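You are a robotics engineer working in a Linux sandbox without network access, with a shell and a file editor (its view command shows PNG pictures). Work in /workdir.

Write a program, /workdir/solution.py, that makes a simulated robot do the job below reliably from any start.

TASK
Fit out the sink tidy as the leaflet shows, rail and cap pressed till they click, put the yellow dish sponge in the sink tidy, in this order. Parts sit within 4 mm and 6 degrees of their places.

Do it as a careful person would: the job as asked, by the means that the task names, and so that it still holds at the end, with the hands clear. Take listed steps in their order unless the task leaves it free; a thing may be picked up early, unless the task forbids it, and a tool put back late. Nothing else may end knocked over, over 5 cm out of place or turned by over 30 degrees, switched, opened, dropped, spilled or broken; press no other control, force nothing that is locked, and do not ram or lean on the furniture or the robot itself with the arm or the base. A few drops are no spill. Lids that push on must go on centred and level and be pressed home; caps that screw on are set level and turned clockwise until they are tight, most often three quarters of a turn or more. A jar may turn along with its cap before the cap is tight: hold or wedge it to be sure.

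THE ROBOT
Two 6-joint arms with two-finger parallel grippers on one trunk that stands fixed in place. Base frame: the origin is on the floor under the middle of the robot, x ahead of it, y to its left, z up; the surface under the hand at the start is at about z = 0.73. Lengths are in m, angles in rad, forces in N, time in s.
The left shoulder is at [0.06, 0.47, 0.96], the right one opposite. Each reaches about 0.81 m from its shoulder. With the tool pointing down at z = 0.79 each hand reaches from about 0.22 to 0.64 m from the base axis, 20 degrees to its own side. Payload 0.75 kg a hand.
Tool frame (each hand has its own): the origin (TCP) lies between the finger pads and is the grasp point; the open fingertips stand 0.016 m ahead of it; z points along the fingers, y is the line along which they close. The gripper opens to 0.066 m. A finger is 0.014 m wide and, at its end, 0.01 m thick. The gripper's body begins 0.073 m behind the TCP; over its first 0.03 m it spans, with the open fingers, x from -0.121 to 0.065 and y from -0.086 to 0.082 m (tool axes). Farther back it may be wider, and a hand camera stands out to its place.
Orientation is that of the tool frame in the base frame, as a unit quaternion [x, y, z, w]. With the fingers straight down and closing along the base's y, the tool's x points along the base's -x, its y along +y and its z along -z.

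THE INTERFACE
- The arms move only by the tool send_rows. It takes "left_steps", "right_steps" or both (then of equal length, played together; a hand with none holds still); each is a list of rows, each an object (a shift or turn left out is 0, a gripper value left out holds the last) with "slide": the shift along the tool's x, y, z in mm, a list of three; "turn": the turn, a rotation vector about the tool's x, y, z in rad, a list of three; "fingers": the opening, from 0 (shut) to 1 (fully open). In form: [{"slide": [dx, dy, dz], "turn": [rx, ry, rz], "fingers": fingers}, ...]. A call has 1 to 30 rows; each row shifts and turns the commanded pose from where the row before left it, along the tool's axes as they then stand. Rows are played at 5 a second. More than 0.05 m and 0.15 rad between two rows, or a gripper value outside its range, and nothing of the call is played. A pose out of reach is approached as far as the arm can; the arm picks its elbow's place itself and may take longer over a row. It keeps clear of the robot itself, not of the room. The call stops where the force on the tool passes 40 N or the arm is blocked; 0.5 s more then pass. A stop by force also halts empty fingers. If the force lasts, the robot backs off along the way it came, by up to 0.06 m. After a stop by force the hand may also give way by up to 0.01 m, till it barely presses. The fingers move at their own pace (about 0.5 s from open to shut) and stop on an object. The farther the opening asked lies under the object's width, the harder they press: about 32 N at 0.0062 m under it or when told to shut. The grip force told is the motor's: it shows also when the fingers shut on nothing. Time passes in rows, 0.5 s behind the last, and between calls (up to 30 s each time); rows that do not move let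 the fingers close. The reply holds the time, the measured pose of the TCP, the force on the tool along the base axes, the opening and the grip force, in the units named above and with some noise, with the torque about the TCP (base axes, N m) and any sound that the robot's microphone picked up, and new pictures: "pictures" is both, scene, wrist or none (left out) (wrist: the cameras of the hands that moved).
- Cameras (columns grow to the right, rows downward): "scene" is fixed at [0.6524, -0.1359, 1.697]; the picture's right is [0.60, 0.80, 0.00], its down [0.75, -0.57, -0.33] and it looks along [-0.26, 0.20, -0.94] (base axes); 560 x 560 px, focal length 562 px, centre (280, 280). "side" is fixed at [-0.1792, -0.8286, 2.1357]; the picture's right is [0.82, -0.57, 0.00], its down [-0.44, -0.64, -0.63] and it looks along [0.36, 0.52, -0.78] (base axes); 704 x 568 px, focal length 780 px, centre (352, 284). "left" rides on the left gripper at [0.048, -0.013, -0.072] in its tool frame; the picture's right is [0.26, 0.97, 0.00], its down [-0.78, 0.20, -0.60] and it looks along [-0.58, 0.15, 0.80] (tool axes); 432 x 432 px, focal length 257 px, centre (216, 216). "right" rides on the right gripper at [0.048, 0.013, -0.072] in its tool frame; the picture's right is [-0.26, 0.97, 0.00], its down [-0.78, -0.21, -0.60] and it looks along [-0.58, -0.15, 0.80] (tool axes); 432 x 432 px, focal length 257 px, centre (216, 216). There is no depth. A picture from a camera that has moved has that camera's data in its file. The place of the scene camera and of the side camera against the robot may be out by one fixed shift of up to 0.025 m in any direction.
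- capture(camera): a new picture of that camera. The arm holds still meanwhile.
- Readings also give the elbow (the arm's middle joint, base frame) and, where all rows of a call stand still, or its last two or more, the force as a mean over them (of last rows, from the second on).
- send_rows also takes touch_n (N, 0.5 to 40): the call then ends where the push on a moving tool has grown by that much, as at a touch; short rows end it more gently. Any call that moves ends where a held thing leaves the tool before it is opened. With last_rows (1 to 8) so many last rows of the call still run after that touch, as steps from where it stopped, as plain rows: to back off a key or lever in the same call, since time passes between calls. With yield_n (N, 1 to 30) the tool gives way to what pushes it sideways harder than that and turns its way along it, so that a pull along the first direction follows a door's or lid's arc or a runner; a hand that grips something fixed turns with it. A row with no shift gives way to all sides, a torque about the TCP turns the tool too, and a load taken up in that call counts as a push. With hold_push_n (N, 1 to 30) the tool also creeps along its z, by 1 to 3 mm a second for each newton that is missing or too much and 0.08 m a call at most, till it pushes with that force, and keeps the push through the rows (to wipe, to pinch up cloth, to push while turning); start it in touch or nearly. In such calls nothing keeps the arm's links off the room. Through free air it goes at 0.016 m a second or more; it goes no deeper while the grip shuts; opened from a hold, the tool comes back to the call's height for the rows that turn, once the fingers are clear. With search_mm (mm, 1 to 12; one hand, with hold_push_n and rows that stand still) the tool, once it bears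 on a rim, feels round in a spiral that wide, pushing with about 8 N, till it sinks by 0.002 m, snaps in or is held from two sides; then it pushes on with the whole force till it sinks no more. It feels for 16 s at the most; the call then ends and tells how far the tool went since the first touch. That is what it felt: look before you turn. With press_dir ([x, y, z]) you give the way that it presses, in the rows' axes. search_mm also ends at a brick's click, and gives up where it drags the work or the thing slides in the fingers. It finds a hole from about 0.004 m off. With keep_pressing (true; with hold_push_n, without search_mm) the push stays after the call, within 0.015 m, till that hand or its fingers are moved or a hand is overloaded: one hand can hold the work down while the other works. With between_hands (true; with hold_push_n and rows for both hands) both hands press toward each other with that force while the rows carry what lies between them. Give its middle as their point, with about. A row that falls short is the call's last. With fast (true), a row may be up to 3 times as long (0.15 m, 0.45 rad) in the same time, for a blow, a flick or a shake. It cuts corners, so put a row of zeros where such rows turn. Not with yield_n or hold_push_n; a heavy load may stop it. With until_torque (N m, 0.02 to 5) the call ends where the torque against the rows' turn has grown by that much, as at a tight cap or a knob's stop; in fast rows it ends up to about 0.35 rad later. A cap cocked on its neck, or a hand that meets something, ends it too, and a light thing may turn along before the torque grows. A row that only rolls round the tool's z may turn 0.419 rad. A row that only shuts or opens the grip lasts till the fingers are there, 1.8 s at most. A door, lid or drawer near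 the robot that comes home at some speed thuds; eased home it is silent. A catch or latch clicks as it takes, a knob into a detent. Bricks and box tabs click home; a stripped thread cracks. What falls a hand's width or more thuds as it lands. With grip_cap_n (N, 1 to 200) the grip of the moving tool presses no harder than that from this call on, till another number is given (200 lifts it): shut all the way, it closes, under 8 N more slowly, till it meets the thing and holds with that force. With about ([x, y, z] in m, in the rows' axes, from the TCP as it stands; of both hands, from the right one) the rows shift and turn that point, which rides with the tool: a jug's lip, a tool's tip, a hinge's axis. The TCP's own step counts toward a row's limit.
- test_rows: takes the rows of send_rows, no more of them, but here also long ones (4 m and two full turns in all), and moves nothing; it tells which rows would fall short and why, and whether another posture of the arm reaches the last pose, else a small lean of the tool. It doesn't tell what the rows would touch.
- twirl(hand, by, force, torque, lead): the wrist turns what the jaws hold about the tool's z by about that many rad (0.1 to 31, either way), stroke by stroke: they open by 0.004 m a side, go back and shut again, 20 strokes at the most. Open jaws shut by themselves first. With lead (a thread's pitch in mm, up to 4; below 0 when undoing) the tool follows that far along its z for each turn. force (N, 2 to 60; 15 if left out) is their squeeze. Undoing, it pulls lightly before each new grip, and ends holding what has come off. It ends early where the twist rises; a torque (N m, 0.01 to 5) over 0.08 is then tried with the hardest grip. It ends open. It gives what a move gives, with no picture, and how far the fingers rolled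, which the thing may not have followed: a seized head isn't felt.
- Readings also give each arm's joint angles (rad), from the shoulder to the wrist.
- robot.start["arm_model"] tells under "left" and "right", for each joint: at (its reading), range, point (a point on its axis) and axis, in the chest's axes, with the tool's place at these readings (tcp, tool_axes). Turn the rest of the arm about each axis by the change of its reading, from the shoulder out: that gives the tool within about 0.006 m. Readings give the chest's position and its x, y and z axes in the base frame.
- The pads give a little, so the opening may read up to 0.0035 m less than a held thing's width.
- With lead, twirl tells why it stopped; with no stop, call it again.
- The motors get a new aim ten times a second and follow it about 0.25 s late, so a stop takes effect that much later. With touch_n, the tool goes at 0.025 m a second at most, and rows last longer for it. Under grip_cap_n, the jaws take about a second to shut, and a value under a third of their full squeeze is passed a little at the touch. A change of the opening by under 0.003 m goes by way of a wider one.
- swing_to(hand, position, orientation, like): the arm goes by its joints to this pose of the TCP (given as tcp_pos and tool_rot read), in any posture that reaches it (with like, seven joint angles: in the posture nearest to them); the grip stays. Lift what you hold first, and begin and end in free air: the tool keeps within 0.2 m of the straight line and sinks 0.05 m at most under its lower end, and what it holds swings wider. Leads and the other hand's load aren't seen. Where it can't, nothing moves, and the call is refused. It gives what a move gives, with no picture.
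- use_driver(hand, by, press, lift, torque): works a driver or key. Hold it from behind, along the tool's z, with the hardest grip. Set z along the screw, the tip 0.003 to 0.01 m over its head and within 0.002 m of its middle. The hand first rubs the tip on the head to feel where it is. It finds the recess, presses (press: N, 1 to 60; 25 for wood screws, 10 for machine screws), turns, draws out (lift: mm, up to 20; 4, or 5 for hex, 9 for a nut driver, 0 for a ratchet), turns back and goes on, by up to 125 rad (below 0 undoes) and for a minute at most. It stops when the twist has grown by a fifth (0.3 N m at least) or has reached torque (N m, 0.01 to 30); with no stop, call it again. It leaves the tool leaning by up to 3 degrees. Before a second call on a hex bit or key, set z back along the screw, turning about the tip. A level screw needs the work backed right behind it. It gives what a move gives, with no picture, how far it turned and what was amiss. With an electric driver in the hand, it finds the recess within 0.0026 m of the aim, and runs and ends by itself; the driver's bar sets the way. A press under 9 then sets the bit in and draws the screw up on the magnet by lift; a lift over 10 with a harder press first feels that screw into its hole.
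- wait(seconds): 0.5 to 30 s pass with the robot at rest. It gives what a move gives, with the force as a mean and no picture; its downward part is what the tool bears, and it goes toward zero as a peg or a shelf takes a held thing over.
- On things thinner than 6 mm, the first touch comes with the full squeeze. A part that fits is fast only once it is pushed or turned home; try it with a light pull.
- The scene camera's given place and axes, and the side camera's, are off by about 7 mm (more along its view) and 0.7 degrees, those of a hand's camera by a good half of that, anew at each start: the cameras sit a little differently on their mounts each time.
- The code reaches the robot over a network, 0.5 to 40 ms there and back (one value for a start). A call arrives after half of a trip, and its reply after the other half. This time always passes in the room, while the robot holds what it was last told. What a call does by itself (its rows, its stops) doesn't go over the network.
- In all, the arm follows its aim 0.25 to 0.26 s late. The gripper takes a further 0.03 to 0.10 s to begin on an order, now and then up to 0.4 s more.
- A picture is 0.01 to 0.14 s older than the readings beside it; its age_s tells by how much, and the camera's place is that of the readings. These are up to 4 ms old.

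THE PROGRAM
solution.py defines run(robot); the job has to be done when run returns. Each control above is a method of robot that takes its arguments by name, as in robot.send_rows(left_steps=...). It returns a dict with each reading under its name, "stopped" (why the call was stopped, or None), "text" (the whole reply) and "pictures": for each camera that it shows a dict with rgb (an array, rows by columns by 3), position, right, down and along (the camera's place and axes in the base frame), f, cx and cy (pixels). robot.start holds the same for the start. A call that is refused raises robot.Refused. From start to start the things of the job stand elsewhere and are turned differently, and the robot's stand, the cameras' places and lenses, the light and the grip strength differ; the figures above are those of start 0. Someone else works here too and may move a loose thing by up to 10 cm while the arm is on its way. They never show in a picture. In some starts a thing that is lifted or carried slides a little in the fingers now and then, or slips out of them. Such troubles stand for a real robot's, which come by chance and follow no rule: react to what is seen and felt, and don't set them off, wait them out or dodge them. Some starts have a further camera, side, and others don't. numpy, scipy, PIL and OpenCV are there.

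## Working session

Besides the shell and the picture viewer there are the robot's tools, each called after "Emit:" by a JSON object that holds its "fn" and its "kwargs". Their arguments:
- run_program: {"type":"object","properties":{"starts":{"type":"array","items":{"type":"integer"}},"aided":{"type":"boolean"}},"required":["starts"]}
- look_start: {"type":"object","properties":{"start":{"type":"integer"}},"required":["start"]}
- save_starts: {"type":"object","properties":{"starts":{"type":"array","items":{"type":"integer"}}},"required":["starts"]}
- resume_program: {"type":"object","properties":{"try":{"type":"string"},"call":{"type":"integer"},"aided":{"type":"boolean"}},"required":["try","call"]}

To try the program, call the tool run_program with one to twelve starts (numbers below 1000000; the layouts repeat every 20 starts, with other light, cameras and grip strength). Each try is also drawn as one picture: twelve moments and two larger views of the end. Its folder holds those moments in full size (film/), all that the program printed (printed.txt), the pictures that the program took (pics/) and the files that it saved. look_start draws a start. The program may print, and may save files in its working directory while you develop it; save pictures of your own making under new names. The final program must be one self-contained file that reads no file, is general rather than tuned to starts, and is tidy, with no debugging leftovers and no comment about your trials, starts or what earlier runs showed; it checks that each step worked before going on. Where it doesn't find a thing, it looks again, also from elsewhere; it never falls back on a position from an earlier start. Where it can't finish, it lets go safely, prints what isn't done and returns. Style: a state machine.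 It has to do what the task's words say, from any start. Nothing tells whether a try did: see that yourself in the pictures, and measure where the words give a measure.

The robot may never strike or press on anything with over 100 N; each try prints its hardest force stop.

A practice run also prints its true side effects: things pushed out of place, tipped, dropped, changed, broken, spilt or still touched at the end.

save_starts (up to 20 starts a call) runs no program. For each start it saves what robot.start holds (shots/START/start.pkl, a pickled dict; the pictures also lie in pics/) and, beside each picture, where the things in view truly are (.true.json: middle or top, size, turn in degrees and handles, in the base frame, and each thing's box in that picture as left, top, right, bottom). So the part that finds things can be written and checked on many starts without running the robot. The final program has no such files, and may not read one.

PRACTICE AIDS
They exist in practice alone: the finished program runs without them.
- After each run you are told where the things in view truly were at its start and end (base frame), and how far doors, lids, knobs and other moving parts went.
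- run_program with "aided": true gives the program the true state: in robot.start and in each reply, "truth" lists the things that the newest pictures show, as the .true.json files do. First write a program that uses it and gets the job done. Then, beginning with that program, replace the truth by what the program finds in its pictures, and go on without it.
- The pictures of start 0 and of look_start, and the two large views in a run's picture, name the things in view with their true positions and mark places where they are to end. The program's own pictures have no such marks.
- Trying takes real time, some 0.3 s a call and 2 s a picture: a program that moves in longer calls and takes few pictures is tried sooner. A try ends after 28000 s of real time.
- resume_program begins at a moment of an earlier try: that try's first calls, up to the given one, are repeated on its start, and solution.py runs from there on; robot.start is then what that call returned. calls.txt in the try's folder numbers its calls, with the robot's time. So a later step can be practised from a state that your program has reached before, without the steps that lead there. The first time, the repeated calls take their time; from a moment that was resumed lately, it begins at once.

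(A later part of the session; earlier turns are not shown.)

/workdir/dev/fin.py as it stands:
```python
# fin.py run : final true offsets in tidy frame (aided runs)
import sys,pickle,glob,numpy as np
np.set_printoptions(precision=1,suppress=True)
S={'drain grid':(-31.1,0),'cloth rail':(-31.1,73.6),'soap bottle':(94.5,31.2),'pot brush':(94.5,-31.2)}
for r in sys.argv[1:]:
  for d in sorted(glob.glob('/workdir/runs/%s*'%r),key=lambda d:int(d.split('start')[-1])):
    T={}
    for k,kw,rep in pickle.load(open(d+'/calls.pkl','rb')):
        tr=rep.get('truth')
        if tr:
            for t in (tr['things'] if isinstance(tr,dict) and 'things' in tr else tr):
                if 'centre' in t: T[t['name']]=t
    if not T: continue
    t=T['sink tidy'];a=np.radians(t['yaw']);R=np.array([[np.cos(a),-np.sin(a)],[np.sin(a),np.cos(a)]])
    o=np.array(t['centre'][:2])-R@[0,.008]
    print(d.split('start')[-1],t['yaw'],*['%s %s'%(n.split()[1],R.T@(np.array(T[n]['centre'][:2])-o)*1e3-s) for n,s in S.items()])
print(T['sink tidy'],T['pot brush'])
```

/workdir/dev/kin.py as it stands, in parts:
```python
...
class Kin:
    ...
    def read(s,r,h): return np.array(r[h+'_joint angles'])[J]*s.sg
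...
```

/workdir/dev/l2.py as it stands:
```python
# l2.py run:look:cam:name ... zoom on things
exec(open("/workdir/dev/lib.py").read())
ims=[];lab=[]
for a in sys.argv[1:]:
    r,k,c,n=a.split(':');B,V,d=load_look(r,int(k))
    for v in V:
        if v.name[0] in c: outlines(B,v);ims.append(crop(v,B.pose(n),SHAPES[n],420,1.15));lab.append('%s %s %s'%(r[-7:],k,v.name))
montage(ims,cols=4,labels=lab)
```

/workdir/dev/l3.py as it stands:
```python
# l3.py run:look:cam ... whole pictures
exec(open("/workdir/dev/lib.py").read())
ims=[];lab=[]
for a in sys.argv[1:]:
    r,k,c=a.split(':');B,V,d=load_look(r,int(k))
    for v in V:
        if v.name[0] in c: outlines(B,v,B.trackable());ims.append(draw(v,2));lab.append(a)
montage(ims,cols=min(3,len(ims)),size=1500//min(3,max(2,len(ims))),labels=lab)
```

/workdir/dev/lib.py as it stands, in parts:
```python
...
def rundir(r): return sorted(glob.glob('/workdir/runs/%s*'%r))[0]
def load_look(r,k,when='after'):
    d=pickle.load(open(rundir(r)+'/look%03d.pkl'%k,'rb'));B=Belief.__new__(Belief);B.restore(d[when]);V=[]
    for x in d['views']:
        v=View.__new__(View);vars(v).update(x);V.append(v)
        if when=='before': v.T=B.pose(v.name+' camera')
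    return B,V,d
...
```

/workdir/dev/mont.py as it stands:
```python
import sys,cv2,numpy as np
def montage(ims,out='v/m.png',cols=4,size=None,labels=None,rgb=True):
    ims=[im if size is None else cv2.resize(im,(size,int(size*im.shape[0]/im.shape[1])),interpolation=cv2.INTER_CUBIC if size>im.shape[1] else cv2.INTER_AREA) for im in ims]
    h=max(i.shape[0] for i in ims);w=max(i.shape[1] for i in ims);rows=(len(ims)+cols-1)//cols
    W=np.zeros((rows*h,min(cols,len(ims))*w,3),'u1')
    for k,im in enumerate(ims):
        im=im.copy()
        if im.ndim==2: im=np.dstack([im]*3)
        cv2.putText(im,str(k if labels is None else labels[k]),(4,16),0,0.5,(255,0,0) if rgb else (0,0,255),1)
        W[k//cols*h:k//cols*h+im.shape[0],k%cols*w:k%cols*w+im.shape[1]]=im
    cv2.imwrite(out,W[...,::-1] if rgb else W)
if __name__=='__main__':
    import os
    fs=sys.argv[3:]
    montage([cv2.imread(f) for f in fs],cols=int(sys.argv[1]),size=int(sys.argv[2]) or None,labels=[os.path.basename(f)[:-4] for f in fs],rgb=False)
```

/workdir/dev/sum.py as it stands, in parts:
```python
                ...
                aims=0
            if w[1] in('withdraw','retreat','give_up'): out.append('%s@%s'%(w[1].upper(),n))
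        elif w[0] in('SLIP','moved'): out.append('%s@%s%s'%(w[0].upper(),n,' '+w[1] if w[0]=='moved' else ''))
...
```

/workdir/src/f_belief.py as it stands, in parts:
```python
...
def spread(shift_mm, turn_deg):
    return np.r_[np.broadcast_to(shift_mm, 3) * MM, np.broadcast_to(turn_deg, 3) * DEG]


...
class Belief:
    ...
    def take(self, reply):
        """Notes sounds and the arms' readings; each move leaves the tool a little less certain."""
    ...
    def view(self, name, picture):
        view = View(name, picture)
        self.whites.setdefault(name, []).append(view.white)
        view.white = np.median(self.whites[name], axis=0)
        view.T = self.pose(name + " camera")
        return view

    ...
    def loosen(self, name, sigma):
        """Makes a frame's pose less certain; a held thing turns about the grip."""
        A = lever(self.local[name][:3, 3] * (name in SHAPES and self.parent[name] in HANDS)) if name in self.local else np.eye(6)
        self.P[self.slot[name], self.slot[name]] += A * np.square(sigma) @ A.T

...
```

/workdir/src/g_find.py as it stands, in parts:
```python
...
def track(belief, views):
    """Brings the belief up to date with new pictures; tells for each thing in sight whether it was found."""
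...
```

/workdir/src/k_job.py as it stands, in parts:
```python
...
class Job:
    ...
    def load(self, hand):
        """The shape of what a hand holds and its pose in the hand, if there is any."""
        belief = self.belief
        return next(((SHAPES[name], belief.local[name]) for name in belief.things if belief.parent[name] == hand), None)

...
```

Emit:
{"fn": "run_program", "kwargs": {"starts": [40,41,42,43,44,45,46,47,48,49,51,53], "aided": true}}

```text
start 40: the program ran to its end; ended at 517 s after 285 calls; force stops 0; side effects: none; picture: runs/024_start40/film.png
truly, at the start (base frame, m): sink tidy middle [0.382, 0.051, 0.748], turned -88.0 degrees; drain grid middle [0.56, 0.046, 0.76], turned -83.0 degrees; soap bottle middle [0.382, -0.184, 0.783], turned -16.0 degrees; pot brush middle [0.382, -0.292, 0.769], turned -169.0 degrees; cloth rail middle [0.514, -0.19, 0.799], turned -60.0 degrees; soap cap middle [0.299, -0.135, 0.743], turned 103.0 degrees; dish sponge middle [0.455, 0.321, 0.75]; sink tidy top [0.373, 0.081, 0.741], turned -88.0 degrees; rail block middle [0.514, -0.19, 0.75], turned -60.0 degrees; steel bowl middle [0.454, 0.363, 0.767], turned -89.0 degrees
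truly, at the end (base frame, m): sink tidy middle [0.383, 0.051, 0.748], turned -88.0 degrees; drain grid middle [0.375, 0.081, 0.765], turned -88.0 degrees; soap bottle middle [0.382, -0.184, 0.783], turned -16.0 degrees; pot brush middle [0.382, -0.292, 0.769], turned -169.0 degrees; cloth rail middle [0.447, 0.084, 0.799], turned -88.0 degrees; soap cap middle [0.299, -0.135, 0.743], turned 103.0 degrees; dish sponge middle [0.521, -0.004, 0.746]; sink tidy top [0.373, 0.082, 0.741], turned -88.0 degrees; dish sponge middle [0.453, 0.406, 0.75]; steel bowl middle [0.454, 0.364, 0.767], turned -89.0 degrees
The tidy is fitted out and the sponge is in it.

start 41: the program ran to its end; ended at 350 s after 217 calls; force stops 0; side effects: none; picture: runs/024_start41/film.png
truly, at the start (base frame, m): sink tidy middle [0.383, -0.138, 0.748], turned -86.0 degrees; drain grid middle [0.585, -0.045, 0.76], turned 85.0 degrees; soap bottle middle [0.319, -0.343, 0.783], turned 93.0 degrees; pot brush middle [0.514, -0.234, 0.769], turned -104.0 degrees; cloth rail middle [0.603, -0.346, 0.799], turned -93.0 degrees; soap cap middle [0.515, -0.441, 0.743], turned 4.0 degrees; dish sponge middle [0.436, 0.163, 0.75]; sink tidy top [0.373, -0.108, 0.741], turned -86.0 degrees; steel bowl middle [0.432, 0.205, 0.767], turned -83.0 degrees; dish sponge middle [0.427, 0.246, 0.75]; rail block middle [0.603, -0.346, 0.75], turned -93.0 degrees
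truly, at the end (base frame, m): sink tidy middle [0.383, -0.138, 0.748], turned -86.0 degrees; drain grid middle [0.372, -0.107, 0.765], turned 94.0 degrees; soap bottle middle [0.319, -0.343, 0.783], turned 93.0 degrees; pot brush middle [0.514, -0.234, 0.769], turned -104.0 degrees; cloth rail middle [0.446, -0.103, 0.799], turned -86.0 degrees; soap cap middle [0.515, -0.441, 0.743], turned 4.0 degrees; dish sponge middle [0.372, -0.096, 0.757]; sink tidy top [0.373, -0.108, 0.741], turned -86.0 degrees; dish sponge middle [0.427, 0.246, 0.75]; steel bowl middle [0.432, 0.205, 0.767], turned -83.0 degrees
The tidy is fitted out and the sponge is in it.

start 42: the program crashed; ended at 947 s after 475 calls; force stops 0; side effects: st rail is still touched; picture: runs/024_start42/film.png
truly, at the start (base frame, m): sink tidy middle [0.353, 0.044, 0.748], turned -94.0 degrees; drain grid middle [0.519, 0.09, 0.76], turned -90.0 degrees; soap bottle middle [0.287, -0.173, 0.783], turned -168.0 degrees; pot brush middle [0.666, -0.216, 0.769], turned -129.0 degrees; cloth rail middle [0.513, -0.187, 0.799], turned -68.0 degrees; soap cap middle [0.313, -0.318, 0.743], turned -173.0 degrees; dish sponge middle [0.403, 0.328, 0.75]; sink tidy top [0.348, 0.076, 0.741], turned -94.0 degrees; steel bowl middle [0.393, 0.369, 0.767], turned -77.0 degrees; dish sponge middle [0.384, 0.41, 0.75]
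truly, at the end (base frame, m): sink tidy middle [0.353, 0.044, 0.748], turned -94.0 degrees; drain grid middle [0.348, 0.075, 0.765], turned -94.0 degrees; soap bottle middle [0.287, -0.173, 0.783], turned -168.0 degrees; pot brush middle [0.666, -0.216, 0.769], turned -129.0 degrees; cloth rail middle [0.457, 0.066, 0.863], turned 86.0 degrees; soap cap middle [0.313, -0.318, 0.743], turned -173.0 degrees; dish sponge middle [0.403, 0.328, 0.75]; sink tidy top [0.348, 0.076, 0.741], turned -94.0 degrees; steel bowl middle [0.393, 0.369, 0.767], turned -77.0 degrees; dish sponge middle [0.384, 0.41, 0.75]; rail block middle [0.513, -0.187, 0.75], turned -68.0 degrees; leaflet middle [0.699, 0.116, 0.863], turned -87.0 degrees
Traceback (most recent call last):
  File "solution.py", line 2024, in run
    try: plain_run(spy)
         ~~~~~~~~~^^^^^
  File "solution.py", line 2092, in plain_run
    def plain_run(robot): Stress2(robot).run()
                          ~~~~~~~~~~~~~~~~~~^^
  File "solution.py", line 1525, in run
    state = state() if self.visit <= MOST_VISITS else self.give_up
            ~~~~~^^
  File "solution.py", line 1852, in call_helper
    self.look(*self.eyes, "scene")
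    ~~~~~~~~~^^^^^^^^^^^^^^^^^^^^^
  File "solution.py", line 1580, in look
    found = track(self.belief, views)
  File "solution.py", line 944, in track
    return {**track(belief, far), **track(belief, close)}
                                    ~~~~~^^^^^^^^^^^^^^^
  File "solution.py", line 940, in track
    aligned, support = attempt(np.zeros(6))
                       ~~~~~~~^^^^^^^^^^^^^
  File "solution.py", line 938, in attempt
    align(belief, view)
    ~~~~~^^^^^^^^^^^^^^
  File "solution.py", line 850, in align
    ways, sizes, _ = np.linalg.svd(J @ np.linalg.cholesky(belief.P), full_matrices=False)
                     ~~~~~~~~~~~~~^^^^^^^^^^^^^^^^^^^^^^^^^^^^^^^^^^^^^^^^^^^^^^^^^^^^^^^
numpy.linalg.LinAlgError: SVD did not converge

start 43: the program ran to its end; ended at 390 s after 228 calls; force stops 0; side effects: none; picture: runs/024_start43/film.png
truly, at the start (base frame, m): sink tidy middle [0.4, -0.126, 0.748], turned -88.0 degrees; drain grid middle [0.569, -0.06, 0.76], turned -90.0 degrees; soap bottle middle [0.433, -0.405, 0.783], turned -99.0 degrees; pot brush middle [0.593, -0.445, 0.769], turned 23.0 degrees; cloth rail middle [0.593, -0.273, 0.799], turned -85.0 degrees; soap cap middle [0.293, -0.305, 0.743], turned -60.0 degrees; dish sponge middle [0.411, 0.149, 0.75]; sink tidy top [0.39, -0.096, 0.741], turned -88.0 degrees; steel bowl middle [0.412, 0.191, 0.767], turned -92.0 degrees; dish sponge middle [0.413, 0.233, 0.75]; rail block middle [0.593, -0.273, 0.75], turned -85.0 degrees; leaflet middle [0.748, 0.063, 0.863], turned -87.0 degrees
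truly, at the end (base frame, m): sink tidy middle [0.4, -0.126, 0.748], turned -88.0 degrees; drain grid middle [0.39, -0.096, 0.765], turned -88.0 degrees; soap bottle middle [0.433, -0.405, 0.783], turned -99.0 degrees; pot brush middle [0.593, -0.445, 0.769], turned 23.0 degrees; cloth rail middle [0.464, -0.092, 0.799], turned -88.0 degrees; soap cap middle [0.293, -0.305, 0.743], turned -60.0 degrees; dish sponge middle [0.392, -0.082, 0.757]; sink tidy top [0.39, -0.096, 0.741], turned -88.0 degrees; dish sponge middle [0.413, 0.233, 0.75]; steel bowl middle [0.412, 0.191, 0.767], turned -92.0 degrees
The tidy is fitted out and the sponge is in it.

start 44: the program ran to its end; ended at 485 s after 283 calls; force stops 0; side effects: none; picture: runs/024_start44/film.png
truly, at the start (base frame, m): sink tidy middle [0.383, 0.049, 0.748], turned -92.0 degrees; drain grid middle [0.569, 0.072, 0.76], turned -85.0 degrees; soap bottle middle [0.372, -0.169, 0.783], turned 101.0 degrees; pot brush middle [0.425, -0.251, 0.769], turned 81.0 degrees; cloth rail middle [0.582, -0.196, 0.799], turned -94.0 degrees; soap cap middle [0.45, -0.136, 0.743], turned 138.0 degrees; dish sponge middle [0.452, 0.307, 0.75]; sink tidy top [0.377, 0.081, 0.741], turned -92.0 degrees; rail block middle [0.582, -0.196, 0.75], turned -94.0 degrees; steel bowl middle [0.443, 0.348, 0.767], turned -78.0 degrees
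truly, at the end (base frame, m): sink tidy middle [0.383, 0.049, 0.748], turned -92.0 degrees; drain grid middle [0.377, 0.08, 0.765], turned -92.0 degrees; soap bottle middle [0.372, -0.169, 0.783], turned 101.0 degrees; pot brush middle [0.425, -0.251, 0.769], turned 81.0 degrees; cloth rail middle [0.45, 0.077, 0.799], turned -93.0 degrees; soap cap middle [0.45, -0.136, 0.743], turned 138.0 degrees; dish sponge middle [0.527, -0.006, 0.746]; sink tidy top [0.376, 0.08, 0.741], turned -92.0 degrees; dish sponge middle [0.434, 0.389, 0.75]; steel bowl middle [0.443, 0.348, 0.767], turned -78.0 degrees
The tidy is fitted out and the sponge is in it.

start 45: the program ran to its end; ended at 455 s after 264 calls; force stops 0; side effects: none; picture: runs/024_start45/film.png
truly, at the start (base frame, m): sink tidy middle [0.438, 0.107, 0.748], turned -101.0 degrees; drain grid middle [0.615, 0.149, 0.76], turned -92.0 degrees; soap bottle middle [0.414, -0.144, 0.783], turned -69.0 degrees; pot brush middle [0.546, -0.158, 0.769], turned -59.0 degrees; cloth rail middle [0.648, -0.158, 0.799], turned -85.0 degrees; soap cap middle [0.496, -0.236, 0.743], turned 14.0 degrees; dish sponge middle [0.491, 0.381, 0.75]; sink tidy top [0.435, 0.139, 0.741], turned -101.0 degrees; steel bowl middle [0.493, 0.423, 0.767], turned -92.0 degrees; dish sponge middle [0.494, 0.465, 0.75]
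truly, at the end (base frame, m): sink tidy middle [0.438, 0.108, 0.748], turned -100.0 degrees; drain grid middle [0.435, 0.14, 0.765], turned -101.0 degrees; soap bottle middle [0.414, -0.144, 0.783], turned -69.0 degrees; pot brush middle [0.546, -0.158, 0.769], turned -59.0 degrees; cloth rail middle [0.508, 0.127, 0.799], turned -101.0 degrees; soap cap middle [0.496, -0.236, 0.743], turned 14.0 degrees; dish sponge middle [0.55, -0.02, 0.746]; sink tidy top [0.436, 0.14, 0.741], turned -100.0 degrees; steel bowl middle [0.493, 0.423, 0.767], turned -92.0 degrees; dish sponge middle [0.494, 0.465, 0.75]
The tidy is fitted out and the sponge is in it.

start 46: the program ran to its end; ended at 591 s after 325 calls; force stops 1, the hardest at 40 N; side effects: none; picture: runs/024_start46/film.png
truly, at the start (base frame, m): sink tidy middle [0.415, -0.054, 0.748], turned -87.0 degrees; drain grid middle [0.588, -0.034, 0.76], turned -94.0 degrees; soap bottle middle [0.425, -0.305, 0.783], turned 136.0 degrees; pot brush middle [0.454, -0.398, 0.769], turned 148.0 degrees; cloth rail middle [0.608, -0.257, 0.799], turned -81.0 degrees; soap cap middle [0.521, -0.344, 0.743], turned -174.0 degrees; dish sponge middle [0.496, 0.205, 0.75]; sink tidy top [0.405, -0.023, 0.741], turned -87.0 degrees; rail block middle [0.608, -0.257, 0.75], turned -81.0 degrees; steel bowl middle [0.501, 0.246, 0.767], turned -97.0 degrees; dish sponge middle [0.506, 0.288, 0.75]
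truly, at the end (base frame, m): sink tidy middle [0.428, -0.06, 0.748], turned -92.0 degrees; drain grid middle [0.422, -0.028, 0.765], turned -92.0 degrees; soap bottle middle [0.425, -0.305, 0.783], turned 136.0 degrees; pot brush middle [0.454, -0.398, 0.769], turned 148.0 degrees; cloth rail middle [0.495, -0.031, 0.799], turned 88.0 degrees; soap cap middle [0.521, -0.344, 0.743], turned -174.0 degrees; dish sponge middle [0.426, -0.025, 0.757]; sink tidy top [0.421, -0.029, 0.741], turned -92.0 degrees; dish sponge middle [0.511, 0.306, 0.75]; steel bowl middle [0.502, 0.264, 0.767], turned -102.0 degrees
The tidy is fitted out and the sponge is in it.

start 47: the program ran to its end; ended at 578 s after 291 calls; force stops 0; side effects: none; picture: runs/024_start47/film.png
truly, at the start (base frame, m): sink tidy middle [0.326, 0.044, 0.748], turned -88.0 degrees; drain grid middle [0.494, 0.039, 0.76], turned -85.0 degrees; soap bottle middle [0.321, -0.273, 0.783], turned -24.0 degrees; pot brush middle [0.407, -0.176, 0.769], turned -119.0 degrees; cloth rail middle [0.523, -0.227, 0.799], turned -88.0 degrees; soap cap middle [0.405, -0.251, 0.743], turned -20.0 degrees; dish sponge middle [0.382, 0.306, 0.75]; sink tidy top [0.317, 0.074, 0.741], turned -88.0 degrees; steel bowl middle [0.388, 0.348, 0.767], turned -99.0 degrees; dish sponge middle [0.395, 0.389, 0.75]; rail block middle [0.523, -0.227, 0.75], turned -88.0 degrees; leaflet middle [0.71, 0.175, 0.863], turned -90.0 degrees
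truly, at the end (base frame, m): sink tidy middle [0.326, 0.044, 0.748], turned -88.0 degrees; drain grid middle [0.316, 0.074, 0.765], turned -88.0 degrees; soap bottle middle [0.321, -0.273, 0.783], turned -24.0 degrees; pot brush middle [0.407, -0.176, 0.769], turned -119.0 degrees; cloth rail middle [0.39, 0.078, 0.799], turned -87.0 degrees; soap cap middle [0.405, -0.251, 0.743], turned -20.0 degrees; dish sponge middle [0.491, 0.003, 0.746]; sink tidy top [0.317, 0.074, 0.741], turned -88.0 degrees; dish sponge middle [0.395, 0.389, 0.75]; steel bowl middle [0.388, 0.348, 0.767], turned -99.0 degrees
The tidy is fitted out and the sponge is in it.

start 48: the program ran to its end; ended at 412 s after 242 calls; force stops 0; side effects: none; picture: runs/024_start48/film.png
truly, at the start (base frame, m): sink tidy middle [0.381, -0.093, 0.748], turned -80.0 degrees; drain grid middle [0.562, -0.057, 0.76], turned -85.0 degrees; soap bottle middle [0.353, -0.367, 0.783], turned 55.0 degrees; pot brush middle [0.316, -0.287, 0.769], turned 97.0 degrees; cloth rail middle [0.571, -0.293, 0.799], turned -54.0 degrees; soap cap middle [0.386, -0.446, 0.743], turned 162.0 degrees; dish sponge middle [0.471, 0.167, 0.75]; sink tidy top [0.367, -0.064, 0.741], turned -80.0 degrees; rail block middle [0.571, -0.293, 0.75], turned -54.0 degrees; steel bowl middle [0.462, 0.208, 0.767], turned -79.0 degrees; dish sponge middle [0.454, 0.249, 0.75]
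truly, at the end (base frame, m): sink tidy middle [0.381, -0.093, 0.748], turned -79.0 degrees; drain grid middle [0.367, -0.065, 0.765], turned -79.0 degrees; soap bottle middle [0.353, -0.367, 0.783], turned 55.0 degrees; pot brush middle [0.316, -0.287, 0.769], turned 97.0 degrees; cloth rail middle [0.44, -0.051, 0.799], turned 101.0 degrees; soap cap middle [0.386, -0.446, 0.743], turned 162.0 degrees; dish sponge middle [0.367, -0.064, 0.757]; sink tidy top [0.368, -0.064, 0.741], turned -79.0 degrees; dish sponge middle [0.454, 0.249, 0.75]; steel bowl middle [0.462, 0.208, 0.767], turned -79.0 degrees; rail block middle [0.57, -0.293, 0.75], turned -55.0 degrees
The tidy is fitted out and the sponge is in it.

start 49: the program ran to its end; ended at 456 s after 275 calls; force stops 0; side effects: none; picture: runs/024_start49/film.png
truly, at the start (base frame, m): sink tidy middle [0.371, -0.144, 0.748], turned -90.0 degrees; drain grid middle [0.538, -0.061, 0.76], turned -90.0 degrees; soap bottle middle [0.281, -0.367, 0.783], turned 80.0 degrees; pot brush middle [0.465, -0.365, 0.769], turned 14.0 degrees; cloth rail middle [0.571, -0.279, 0.799], turned -93.0 degrees; soap cap middle [0.356, -0.348, 0.743], turned 103.0 degrees; dish sponge middle [0.408, 0.147, 0.75]; sink tidy top [0.362, -0.113, 0.741], turned -90.0 degrees; steel bowl middle [0.403, 0.189, 0.767], turned -83.0 degrees; rail block middle [0.571, -0.279, 0.75], turned -93.0 degrees; dish sponge middle [0.399, 0.23, 0.75]
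truly, at the end (base frame, m): sink tidy middle [0.371, -0.144, 0.748], turned -90.0 degrees; drain grid middle [0.362, -0.112, 0.765], turned -90.0 degrees; soap bottle middle [0.281, -0.367, 0.783], turned 80.0 degrees; pot brush middle [0.465, -0.365, 0.769], turned 14.0 degrees; cloth rail middle [0.436, -0.113, 0.799], turned -89.0 degrees; soap cap middle [0.356, -0.348, 0.743], turned 103.0 degrees; dish sponge middle [0.361, -0.097, 0.757]; sink tidy top [0.363, -0.113, 0.741], turned -90.0 degrees; dish sponge middle [0.394, 0.234, 0.75]; steel bowl middle [0.398, 0.192, 0.767], turned -84.0 degrees
The tidy is fitted out and the sponge is in it.

start 51: the program ran to its end; ended at 555 s after 312 calls; force stops 0; side effects: none; picture: runs/024_start51/film.png
truly, at the start (base frame, m): sink tidy middle [0.34, -0.084, 0.748], turned 76.0 degrees; drain grid middle [0.53, -0.03, 0.76], turned 90.0 degrees; soap bottle middle [0.395, -0.289, 0.783], turned -134.0 degrees; pot brush middle [0.273, -0.308, 0.769], turned -162.0 degrees; cloth rail middle [0.56, -0.25, 0.799], turned -86.0 degrees; soap cap middle [0.484, -0.357, 0.743], turned -122.0 degrees; dish sponge middle [0.422, 0.204, 0.75]; sink tidy top [0.34, -0.116, 0.741], turned 76.0 degrees; rail block middle [0.56, -0.25, 0.75], turned -86.0 degrees; steel bowl middle [0.415, 0.245, 0.767], turned -80.0 degrees; dish sponge middle [0.408, 0.287, 0.75]; leaflet middle [0.722, 0.012, 0.863], turned -89.0 degrees
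truly, at the end (base frame, m): sink tidy middle [0.34, -0.085, 0.748], turned 76.0 degrees; drain grid middle [0.341, -0.118, 0.765], turned 76.0 degrees; soap bottle middle [0.391, -0.29, 0.783], turned -135.0 degrees; pot brush middle [0.273, -0.308, 0.769], turned -162.0 degrees; cloth rail middle [0.269, -0.098, 0.799], turned -104.0 degrees; soap cap middle [0.484, -0.357, 0.743], turned -122.0 degrees; dish sponge middle [0.339, -0.117, 0.757]; sink tidy top [0.34, -0.117, 0.741], turned 76.0 degrees; dish sponge middle [0.408, 0.287, 0.75]; steel bowl middle [0.415, 0.245, 0.767], turned -80.0 degrees
The tidy is fitted out and the sponge is in it.

start 53: the program ran to its end; ended at 425 s after 229 calls; force stops 1, the hardest at 43 N; side effects: none; picture: runs/024_start53/film.png
truly, at the start (base frame, m): sink tidy middle [0.308, -0.002, 0.748], turned -89.0 degrees; drain grid middle [0.474, 0.061, 0.76], turned -90.0 degrees; soap bottle middle [0.268, -0.224, 0.783], turned -82.0 degrees; pot brush middle [0.354, -0.227, 0.769], turned 133.0 degrees; cloth rail middle [0.476, -0.255, 0.799], turned -91.0 degrees; soap cap middle [0.228, -0.325, 0.743], turned -137.0 degrees; dish sponge middle [0.335, 0.262, 0.75]; sink tidy top [0.299, 0.029, 0.741], turned -89.0 degrees; steel bowl middle [0.338, 0.304, 0.767], turned -95.0 degrees; dish sponge middle [0.342, 0.346, 0.75]; rail block middle [0.476, -0.255, 0.75], turned -91.0 degrees; leaflet middle [0.646, 0.033, 0.863], turned -90.0 degrees
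truly, at the end (base frame, m): sink tidy middle [0.311, -0.004, 0.748], turned -91.0 degrees; drain grid middle [0.302, 0.027, 0.765], turned -91.0 degrees; soap bottle middle [0.268, -0.224, 0.783], turned -82.0 degrees; pot brush middle [0.354, -0.227, 0.769], turned 133.0 degrees; cloth rail middle [0.376, 0.026, 0.799], turned -91.0 degrees; soap cap middle [0.228, -0.325, 0.743], turned -137.0 degrees; dish sponge middle [0.307, 0.04, 0.757]; sink tidy top [0.303, 0.027, 0.741], turned -91.0 degrees; dish sponge middle [0.342, 0.346, 0.75]; steel bowl middle [0.338, 0.304, 0.767], turned -95.0 degrees; rail block middle [0.476, -0.255, 0.75], turned -91.0 degrees
The tidy is fitted out and the sponge is in it.
```

```bash
cd /workdir; sed -i "s/if w\[1\] in('withdraw','retreat','give_up')/if w[1] in('withdraw','retreat','give_up','offer','hand_off')/" dev/sum.py; python3 dev/sum.py 024; ./py dev/fin.py 024 2>&1 | tail -13
```

```text
40 | gri/l 0.6 | rai/r SLIP@114 | rai/l OFFER@156 | rai/r HAND_OFF@177 0.5 | spo/l SLIP@248 GIVE_UP@283 ABANDON END 517s 751s
41 | gri/r 0.5 | rai/r SLIP@105 2.5 | spo/l 29.6 END 350s 470s
42 | gri/l 0.6 | rai/r SLIP@116 | rai/l OFFER@158 | rai/r HAND_OFF@181 WITHDRAW@217 WITHDRAW@236 WITHDRAW@276 WITHDRAW@299 WITHDRAW@334 WITHDRAW@354 WITHDRAW@374 WITHDRAW@399 WITHDRAW@430 WITHDRAW@449 WITHDRAW@468 CRASH END 947s 1206s
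43 | gri/r 0.3 | rai/r SLIP@107 1.1 | spo/l 19.4 END 390s 549s
44 | gri/l 0.8 | rai/r SLIP@106 SLIP@144 0.2 | spo/l SLIP@246 GIVE_UP@281 ABANDON END 485s 696s
45 | gri/l 0.4 | rai/r SLIP@112 0.4 | spo/l SLIP@226 GIVE_UP@262 ABANDON END 454s 643s
46 | gri/r 0.8 | rai/r SLIP@118 | rai/l RETREAT@157 OFFER@197 | rai/r HAND_OFF@223 0.8 | spo/l STOP@306(t hand): the force on the tool passed it) SLIP@308 END 591s 832s
47 | gri/l 0.7 | rai/r SLIP@115 OFFER@156 | rai/l HAND_OFF@181 1.0 | spo/l SLIP@254 GIVE_UP@289 ABANDON END 578s 847s
48 | gri/r MOVED@48 grid RETREAT@48 0.7 | rai/r SLIP@123 0.4 | spo/l 19.3 END 412s 600s
49 | gri/r 1.3 | rai/r SLIP@116 OFFER@158 | rai/l HAND_OFF@179 0.5 | spo/l 29.7 END 456s 641s
51 | gri/r 0.8 | rai/r SLIP@116 OFFER@160 | rai/l HAND_OFF@179 0.9 | spo/l SLIP@249 | spo/r 1.7 END 555s 838s
53 | gri/l 1.0 | rai/r SLIP@106 0.8 | spo/l STOP@211(t hand): the force on the tool passed it) SLIP@212 END 425s 699s
40 -88.0 grid [0.8 1.1] rail [ 0.4 -0.5] bottle [140.3 -32.4] brush [248.3  26.2]
41 -86.0 grid [-0.6 -0.8] rail [ 0.6 -0.3] bottle [ 105.5 -101.3] brush [ 10.4 163.2]
42 -94.0 grid [0.5 0.8] rail [ 1.9 36.6] bottle [126.6 -73.9] brush [143.  369.6]
43 -88.0 grid [ 0.8 -0.9] rail [-0.6 -0.5] bottle [185.5   0. ] brush [231.  220.9]
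44 -92.0 grid [0.3 0.9] rail [0.8 0.4] bottle [123.8 -26.6] brush [203.9  91.6]
45 -100.0 grid [ 0.1 -0.5] rail [0.2 0. ] bottle [157.8  -3.1] brush [148.7 191.7]
46 -92.0 grid [-0.7  0.9] rail [-0.2  0.3] bottle [150.5 -17.6] brush [242.4  77. ]
47 -88.0 grid [ 0.8 -0.9] rail [-0.6 -0.5] bottle [222.1 -39.3] brush [128.2 112.5]
48 -79.0 grid [ 0.9 -0.4] rail [1.1 0.3] bottle [ 169.1 -103. ] brush [ 83.5 -61.6]
49 -90.0 grid [-0.9 -1. ] rail [ 0.1 -0.6] bottle [ 128.5 -113.2] brush [126.5 133.2]
51 76.0 grid [-0.7 -1. ] rail [1.3 0.1] bottle [-281.1 -122.3] brush [-327.1   50.3]
53 -91.0 grid [ 0.3 -1.5] rail [-0.  -1.1] bottle [126.2 -62.4] brush [127.7  86.1]
{'name': 'sink tidy', 'centre': [0.311, -0.004, 0.748], 'size': [0.256, 0.148, 0.036], 'yaw': -91.0, 'tilt': 0, 'foot_top_z': [0.73, 0.766]} {'name': 'pot brush', 'centre': [0.354, -0.227, 0.769], 'size': [0.051, 0.05, 0.078], 'yaw': 133.0, 'tilt': 0, 'foot_top_z': [0.73, 0.808]}
```

```bash
cd /workdir && ./lg 024_start42 150 240 "support|guess" | cut -c1-150 | head -120
```

```text
153   look#26 left rail [13.8 -5.5 -35.4] -0
153 before shut [-0.3 0.6 2.2 0.1 0.2 -0.1] open 23.40
154 width 13.90
154 STATE lift rail left
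158   look#27 left scene rail [13.8 -4.8 -34.7] -1
158 STATE carry rail left
158 STATE offer rail left
158 tight route 9.13
162   look#28 left scene rail [-20.2 -23.4 -19.0] -1
162 STATE approach rail right
167   refind rail 0 32 0.53
167   refind rail 0.12 41 0.63
167   loose hands 0.78 0.79
167   refind rail 0 139 0.60
167   refind rail 0.12 144 0.58
167   look#29 right scene rail [-21.1 -23.7 -19.7] -1
167 STATE line_up rail right
170   arrive [0.7 -0.3 2.2] [0.282 0.188 -0.188]
173   arrive [0.5 -1.3 0.3] [0.106 0.179 0.046]
176   look#30 right scene rail [-20.9 -23.6 -18.6] -1
176 STATE take rail right
180   loose hands 0.76 0.77
180   refind rail 0 165 0.61
180   refind rail 0.12 158 0.46
180   look#31 right rail [-20.0 -24.3 -18.5] -1
180 before shut [1.0 1.1 -0.3 -0.2 0.2 0.3] open 23.40
181 width 13.60
181 STATE hand_off rail right
187   loose hands 0.77 0.78
187   refind rail 0 279 0.57
187   refind rail 0.12 287 0.57
187   unroll 0.34 [0.000 -0.000 -0.000]
187   look#32 left right scene rail [-20.2 -24.1 -18.5] 0
187 STATE carry rail right
192   loose hands 0.76 0.74
192   refind rail 0 168 0.55
192   refind rail 0.12 167 0.49
192   look#33 right scene rail [-30.8 -2.5 -10.8] -0
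192 STATE call_helper rail right
192 watch left 1.51
198   loose hands 0.69 0.68
198   refind rail 0 297 0.46
198   refind rail 0.12 290 0.40
198   unroll 0.10 [-0.000 -0.000 -0.000]
198   look#34 right left scene rail [-31.5 -2.9 -11.1] -0
198 STATE aim rail right
201   arrive [-1.8 1.1 -2.3] [-0.149 0.197 0.186]
204   arrive [-0.8 -0.8 -2.5] [-0.182 0.144 0.005]
207   arrive [-0.0 0.2 1.7] [0.200 -0.106 0.150]
210   loose hands 0.74 0.73
210   refind rail 0 286 0.49
210   refind rail 0.12 284 0.42
210   unroll 0.10 [-0.000 0.000 0.000]
210   look#35 right left rail [-31.2 -2.6 -11.3] -1
210 aimed [-0.7 -0.1 34.5 0.2 0.1 -0.0] doubt 0.39
210 STATE insert rail right
211 sink 20.50 [-1.6 0.2 19.6 0.1 0.1 0.2]
212 sink -1.00 [-2.3 0.4 0.5 0.2 0.1 0.3]
212 STATE press rail right
213 press 4 [-6.5 -5.6 -10.4 -0.9 1.0 -0.1] [-0.39, -0.89, 1.94] 
217   loose hands 0.74 0.73
217   refind rail 0 224 0.49
217   refind rail 0.12 224 0.48
217   unroll 0.07 [0.000 0.000 -0.000]
217   look#36 right left rail [-31.6 -3.6 -11.4] -1
217    seen [-4.5 -5.6 -9.6 -0.9 0.6 -0.3]
217 STATE withdraw rail right
218 STATE call_helper rail right
218 watch left 1.50
223   loose hands 0.71 0.71
223   refind rail 0 276 0.40
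223   refind rail 0.12 274 0.42
223   unroll 0.08 [-0.000 -0.000 -0.000]
223   look#37 right left scene rail [-32.0 -3.7 -11.7] -1
223 STATE aim rail right
226   arrive [-0.681 0.288 -0.205] [0.005 -0.130 0.140]
229   loose hands 0.71 0.71
229   refind rail 0 283 0.49
229   refind rail 0.12 282 0.47
229   unroll 0.16 [0.000 0.000 -0.000]
229   look#38 right left rail [-31.8 -4.0 -11.6] -1
229 aimed [-1.3 0.2 33.1 -0.0 0.2 -0.1] doubt 0.39
229 STATE insert rail right
230 sink 20.50 [-1.6 0.9 20.8 -0.0 0.2 -0.0]
231 sink -1.00 [-2.0 0.7 -0.4 -0.1 0.1 0.1]
231 STATE press rail right
232 press 4 [-7.2 -5.3 -11.5 -1.1 1.3 -0.5] [0.13, 0.3, 2.28] 
236   loose hands 0.66 0.66
236   refind rail 0 224 0.45
236   refind rail 0.12 227 0.47
236   unroll 0.06 [0.000 0.000 -0.000]
236   look#39 right left rail [-31.7 -3.6 -10.7] -1
236    seen [-7.2 -3.2 -10.9 -0.9 1.2 0.2]
236 STATE withdraw rail right
237 STATE call_helper rail right
237 watch left 1.51
238 tight route 7.80
```

```bash
cd /workdir && ./lg 024_start42 112 150 "support|arrive" | cut -c1-150 | head -60; ./py dev/l2.py 024_start42:22:slr:rail 024_start42:27:slr:rail 024_start42:34:slr:rail
```

```text
113   look#19 right scene rail [-0.1 -4.9 0.1] -1
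113 STATE carry rail right
114 DROP rail [0.496 -0.097 0.870]
116 STATE recover rail right
116 SLIP rail [0.493 -0.101 0.810]
118 STATE seek rail right
123   guess rail None scene 1.00 [0.602 0.160 0.738] 86.63 62 0.92
123   guess rail None scene 1.00 [0.602 0.162 0.752] 107.43 73 0.86
123   guess rail None scene 1.00 [0.589 0.153 0.751] 72.18 67 0.88
123   look#20 scene left right rail [13.6 -5.7 -35.2] -1
123 STATE calibrate rail right
123 STATE choose rail right
125   look#21 scene rail [13.5 -5.6 -35.2] -1
125 STATE inspect rail right
125 watch left 1.77
130   guess rail None left 0.98 [0.604 0.161 0.736] 88.36 204 0.65
130   guess rail None left 0.98 [0.601 0.163 0.754] 107.87 236 0.61
130   guess rail None left 0.92 [0.598 0.161 0.757] 106.16 245 0.51
130   guess rail None left 0.75 [0.611 0.206 0.791] 71.26 139 0.53
130   look#22 scene left rail [13.7 -6.2 -34.9] -1
130 STATE choose rail right
133   look#23 scene rail [13.6 -5.8 -34.8] -1
135 direct rail inf None
135 STATE approach rail left
140   look#24 left scene rail [13.7 -5.6 -35.2] -1
140 STATE line_up rail left
149   look#25 left scene rail [13.7 -5.5 -35.4] -1
149 STATE take rail left
```

View /workdir/v/m.png

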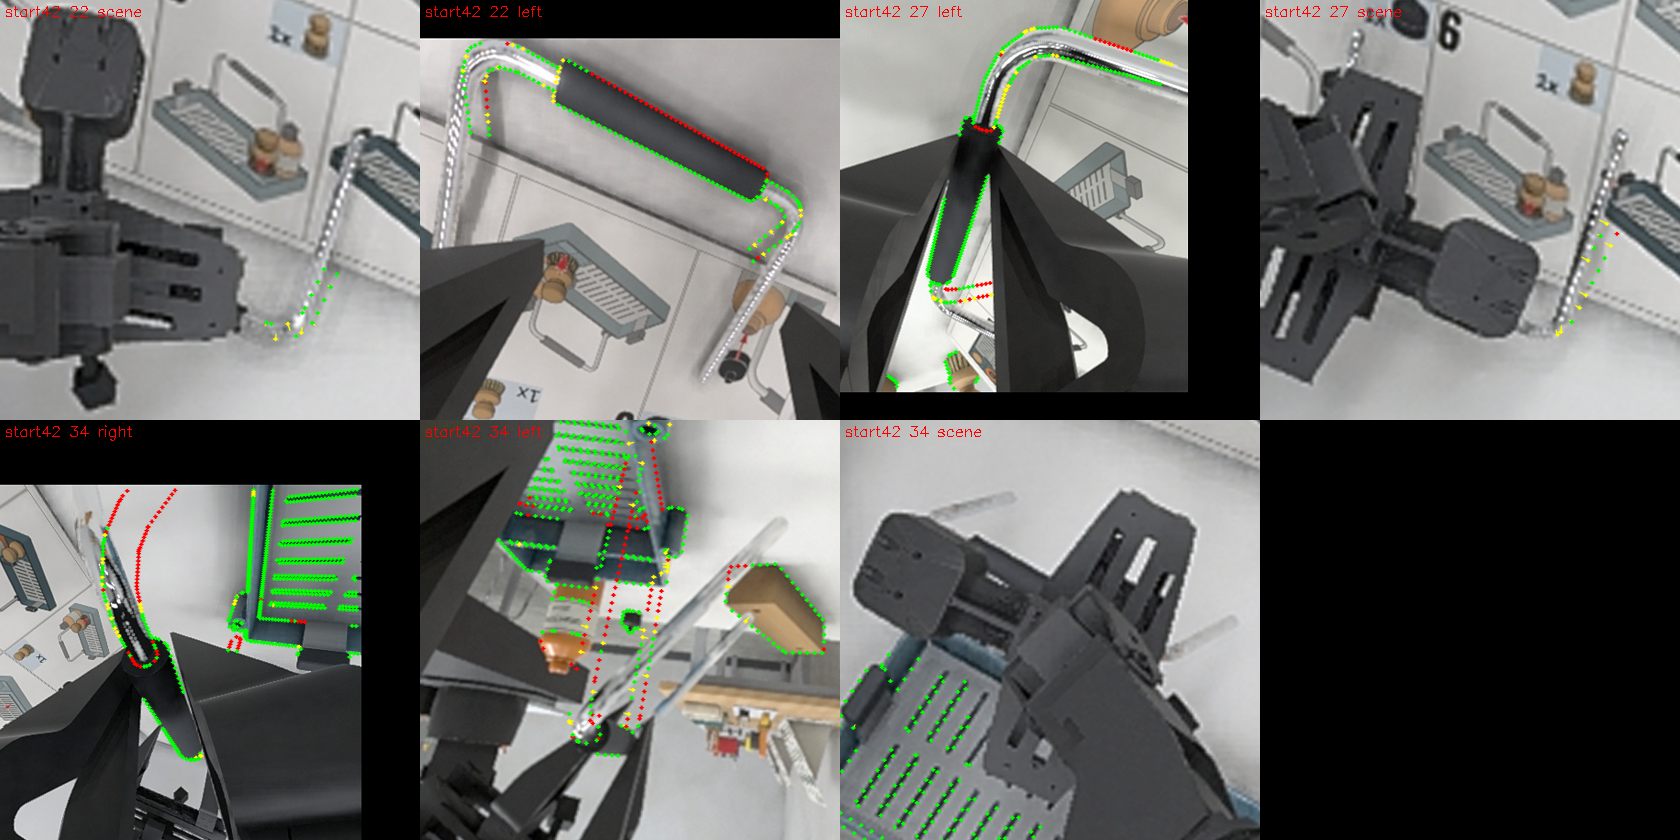

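```bash
cd /workdir && tail -32 runs/024_start42/log.txt | cut -c1-150 | head -14; ls runs/024_start42/pics | tail -6; ls runs/024_start42/look* | tail -1; cat > dev/q10.py <<'E'
exec(open("/workdir/dev/lib.py").read())
from PIL import Image
r='024_start42';k=int(sorted(glob.glob(rundir(r)+'/look*'))[-1][-7:-4])
B,V,d=load_look(r,k);print(np.isfinite(B.P).all(),np.linalg.eigvalsh(B.P)[[0,-1]]**.5*1e3)
C=pickle.load(open(rundir(r)+'/calls.pkl','rb'))
for c in C[-8:-3]: B.take(c[2])
fs=sorted(glob.glob(rundir(r)+'/pics/*.png'))[-3:];print(fs)
views=[]
for f in fs:
    j=json.load(open(f[:-4]+'.json'));j['rgb']=np.array(Image.open(f).convert('RGB'));views.append(B.view(f[:-4].split('_')[-1],j))
B.loosen('rail',spread((1,0,1),1.5))
print(track(B,views))
E
./py dev/q10.py 2>&1 | tail -12
```

```text
         ~~~~~~~~~^^^^^
  File "solution.py", line 2092, in plain_run
    def plain_run(robot): Stress2(robot).run()
                          ~~~~~~~~~~~~~~~~~~^^
  File "solution.py", line 1525, in run
    state = state() if self.visit <= MOST_VISITS else self.give_up
            ~~~~~^^
  File "solution.py", line 1852, in call_helper
    self.look(*self.eyes, "scene")
    ~~~~~~~~~^^^^^^^^^^^^^^^^^^^^^
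  File "solution.py", line 1580, in look
    found = track(self.belief, views)
  File "solution.py", line 944, in track
    return {**track(belief, far), **track(belief, close)}
510_right.json
510_right.png
511_left.json
511_left.png
512_scene.json
512_scene.png
runs/024_start42/look071.pkl
True [ 0.01 37.18]
Traceback (most recent call last):
  File "/workdir/dev/q10.py", line 6, in <module>
    for c in C[-8:-3]: B.take(c[2])
                       ~~~~~~^^^^^^
  File "/workdir/src/f_belief.py", line 52, in take
    q = backward(hand, read_pose(reply, hand))
                       ~~~~~~~~~^^^^^^^^^^^^^
  File "/workdir/src/e_kin.py", line 47, in read_pose
    return pose(Rotation.from_quat(reply[hand + "_tool_rot"]).as_matrix(), reply[hand + "_tcp_pos"])
                                   ~~~~~^^^^^^^^^^^^^^^^^^^^
KeyError: 'left_tool_rot'
```

```bash
cd /workdir && ./lg 024_start46 296 312 "support|guess" | cut -c1-200;  ./lg 024_start53 203 214 "support|guess" | cut -c1-200; ./lg 024_start46 150 160 "support|guess"; ./lg 024_start44 130 146 "support|guess"; ./py dev/l3.py 024_start40:$(grep -o "look#[0-9]*" runs/024_start40/log.txt | tail -2 | head -1 | cut -c6-):slr
```

```text
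297   look#50 left scene
297 STATE take sponge left
300   look#51 left
300 before shut [-0.4 -0.3 0.7 0.2 -0.7 0.2] open 66.00
301 width 41.50
301 STATE lift sponge left
305   loose hands 0.40 0.40
305   refind sponge 0 156 0.40
305   refind sponge 0.12 152 0.37
305   look#52 left scene
305 STATE carry sponge left
305 tight route 12.73
306 STOPPED stopped in row 25 (left hand): the force on the tool passed its limit at 40 N (the readings are from after the stop); the commanded pose is now the measured o
306 TEXT stopped in row 25 (left hand) the force on the tool passed its limit at 40 N (the readings are from after the stop); the commanded pose is now the measured one
306 tight route 10.35
308 STATE recover sponge left
308 SLIP sponge [0.405 -0.021 0.800]
310 STATE seek sponge left
204   look#36 left
204 before shut [-4.0 -2.3 0.1 -0.3 -0.0 -0.4] open 66.00
205 width 42.20
205 STATE lift sponge left
209   loose hands 0.57 0.57
209   refind sponge 0 143 0.57
209   refind sponge 0.12 143 0.54
209   look#37 left scene
209 STATE carry sponge left
209 tight route 16.07
211 STOPPED stopped in row 15 (left hand): the force on the tool passed its limit at 43 N (the readings are from after the stop); the commanded pose is now the measured o
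211 TEXT stopped in row 15 (left hand) the force on the tool passed its limit at 43 N (the readings are from after the stop); the commanded pose is now the measured one
211 tight route 8.88
212 STATE recover sponge left
212 SLIP sponge [0.299 0.045 0.794]
214 STATE seek sponge left
151   look#26 left scene rail [4.6 1.0 -0.8] 0
151 STATE take rail left
155   loose hands 0.67 0.72
155   refind rail 0 82 0.59
155   refind rail 0.12 80 0.69
155   look#27 left rail [4.6 0.9 -0.8] 0
155 before shut [-1.2 -0.7 3.5 0.1 -0.0 -0.0] open 16.40
156 width 0.30
157 STATE retreat rail left
158 STATE choose rail left
130   look#22 right scene rail [-6.4 1.8 -0.8] 0
130 STATE line_up rail right
133   arrive [1.8 1.5 2.8] [0.240 -0.084 0.078]
136   arrive [-0.232 0.588 0.069] [-0.176 -0.238 -0.239]
139   look#23 right scene rail [-6.5 1.8 -0.7] 0
139 STATE take rail right
142   look#24 right rail [-6.5 1.9 -0.6] 0
142 before shut [-0.5 -0.2 0.9 0.6 -0.1 -0.0] open 34.40
143 width 13.70
143 STATE lift rail right
144 STOPPED stopped in row 13 (right hand): the held thing left the tool; the commanded pose is now the measured one
144 TEXT stopped in row 13 (right hand) the held thing left the tool; the commanded pose is now the measured one
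144 STATE recover rail right
144 SLIP rail [0.573 -0.193 0.787]
146 STATE seek rail right
```

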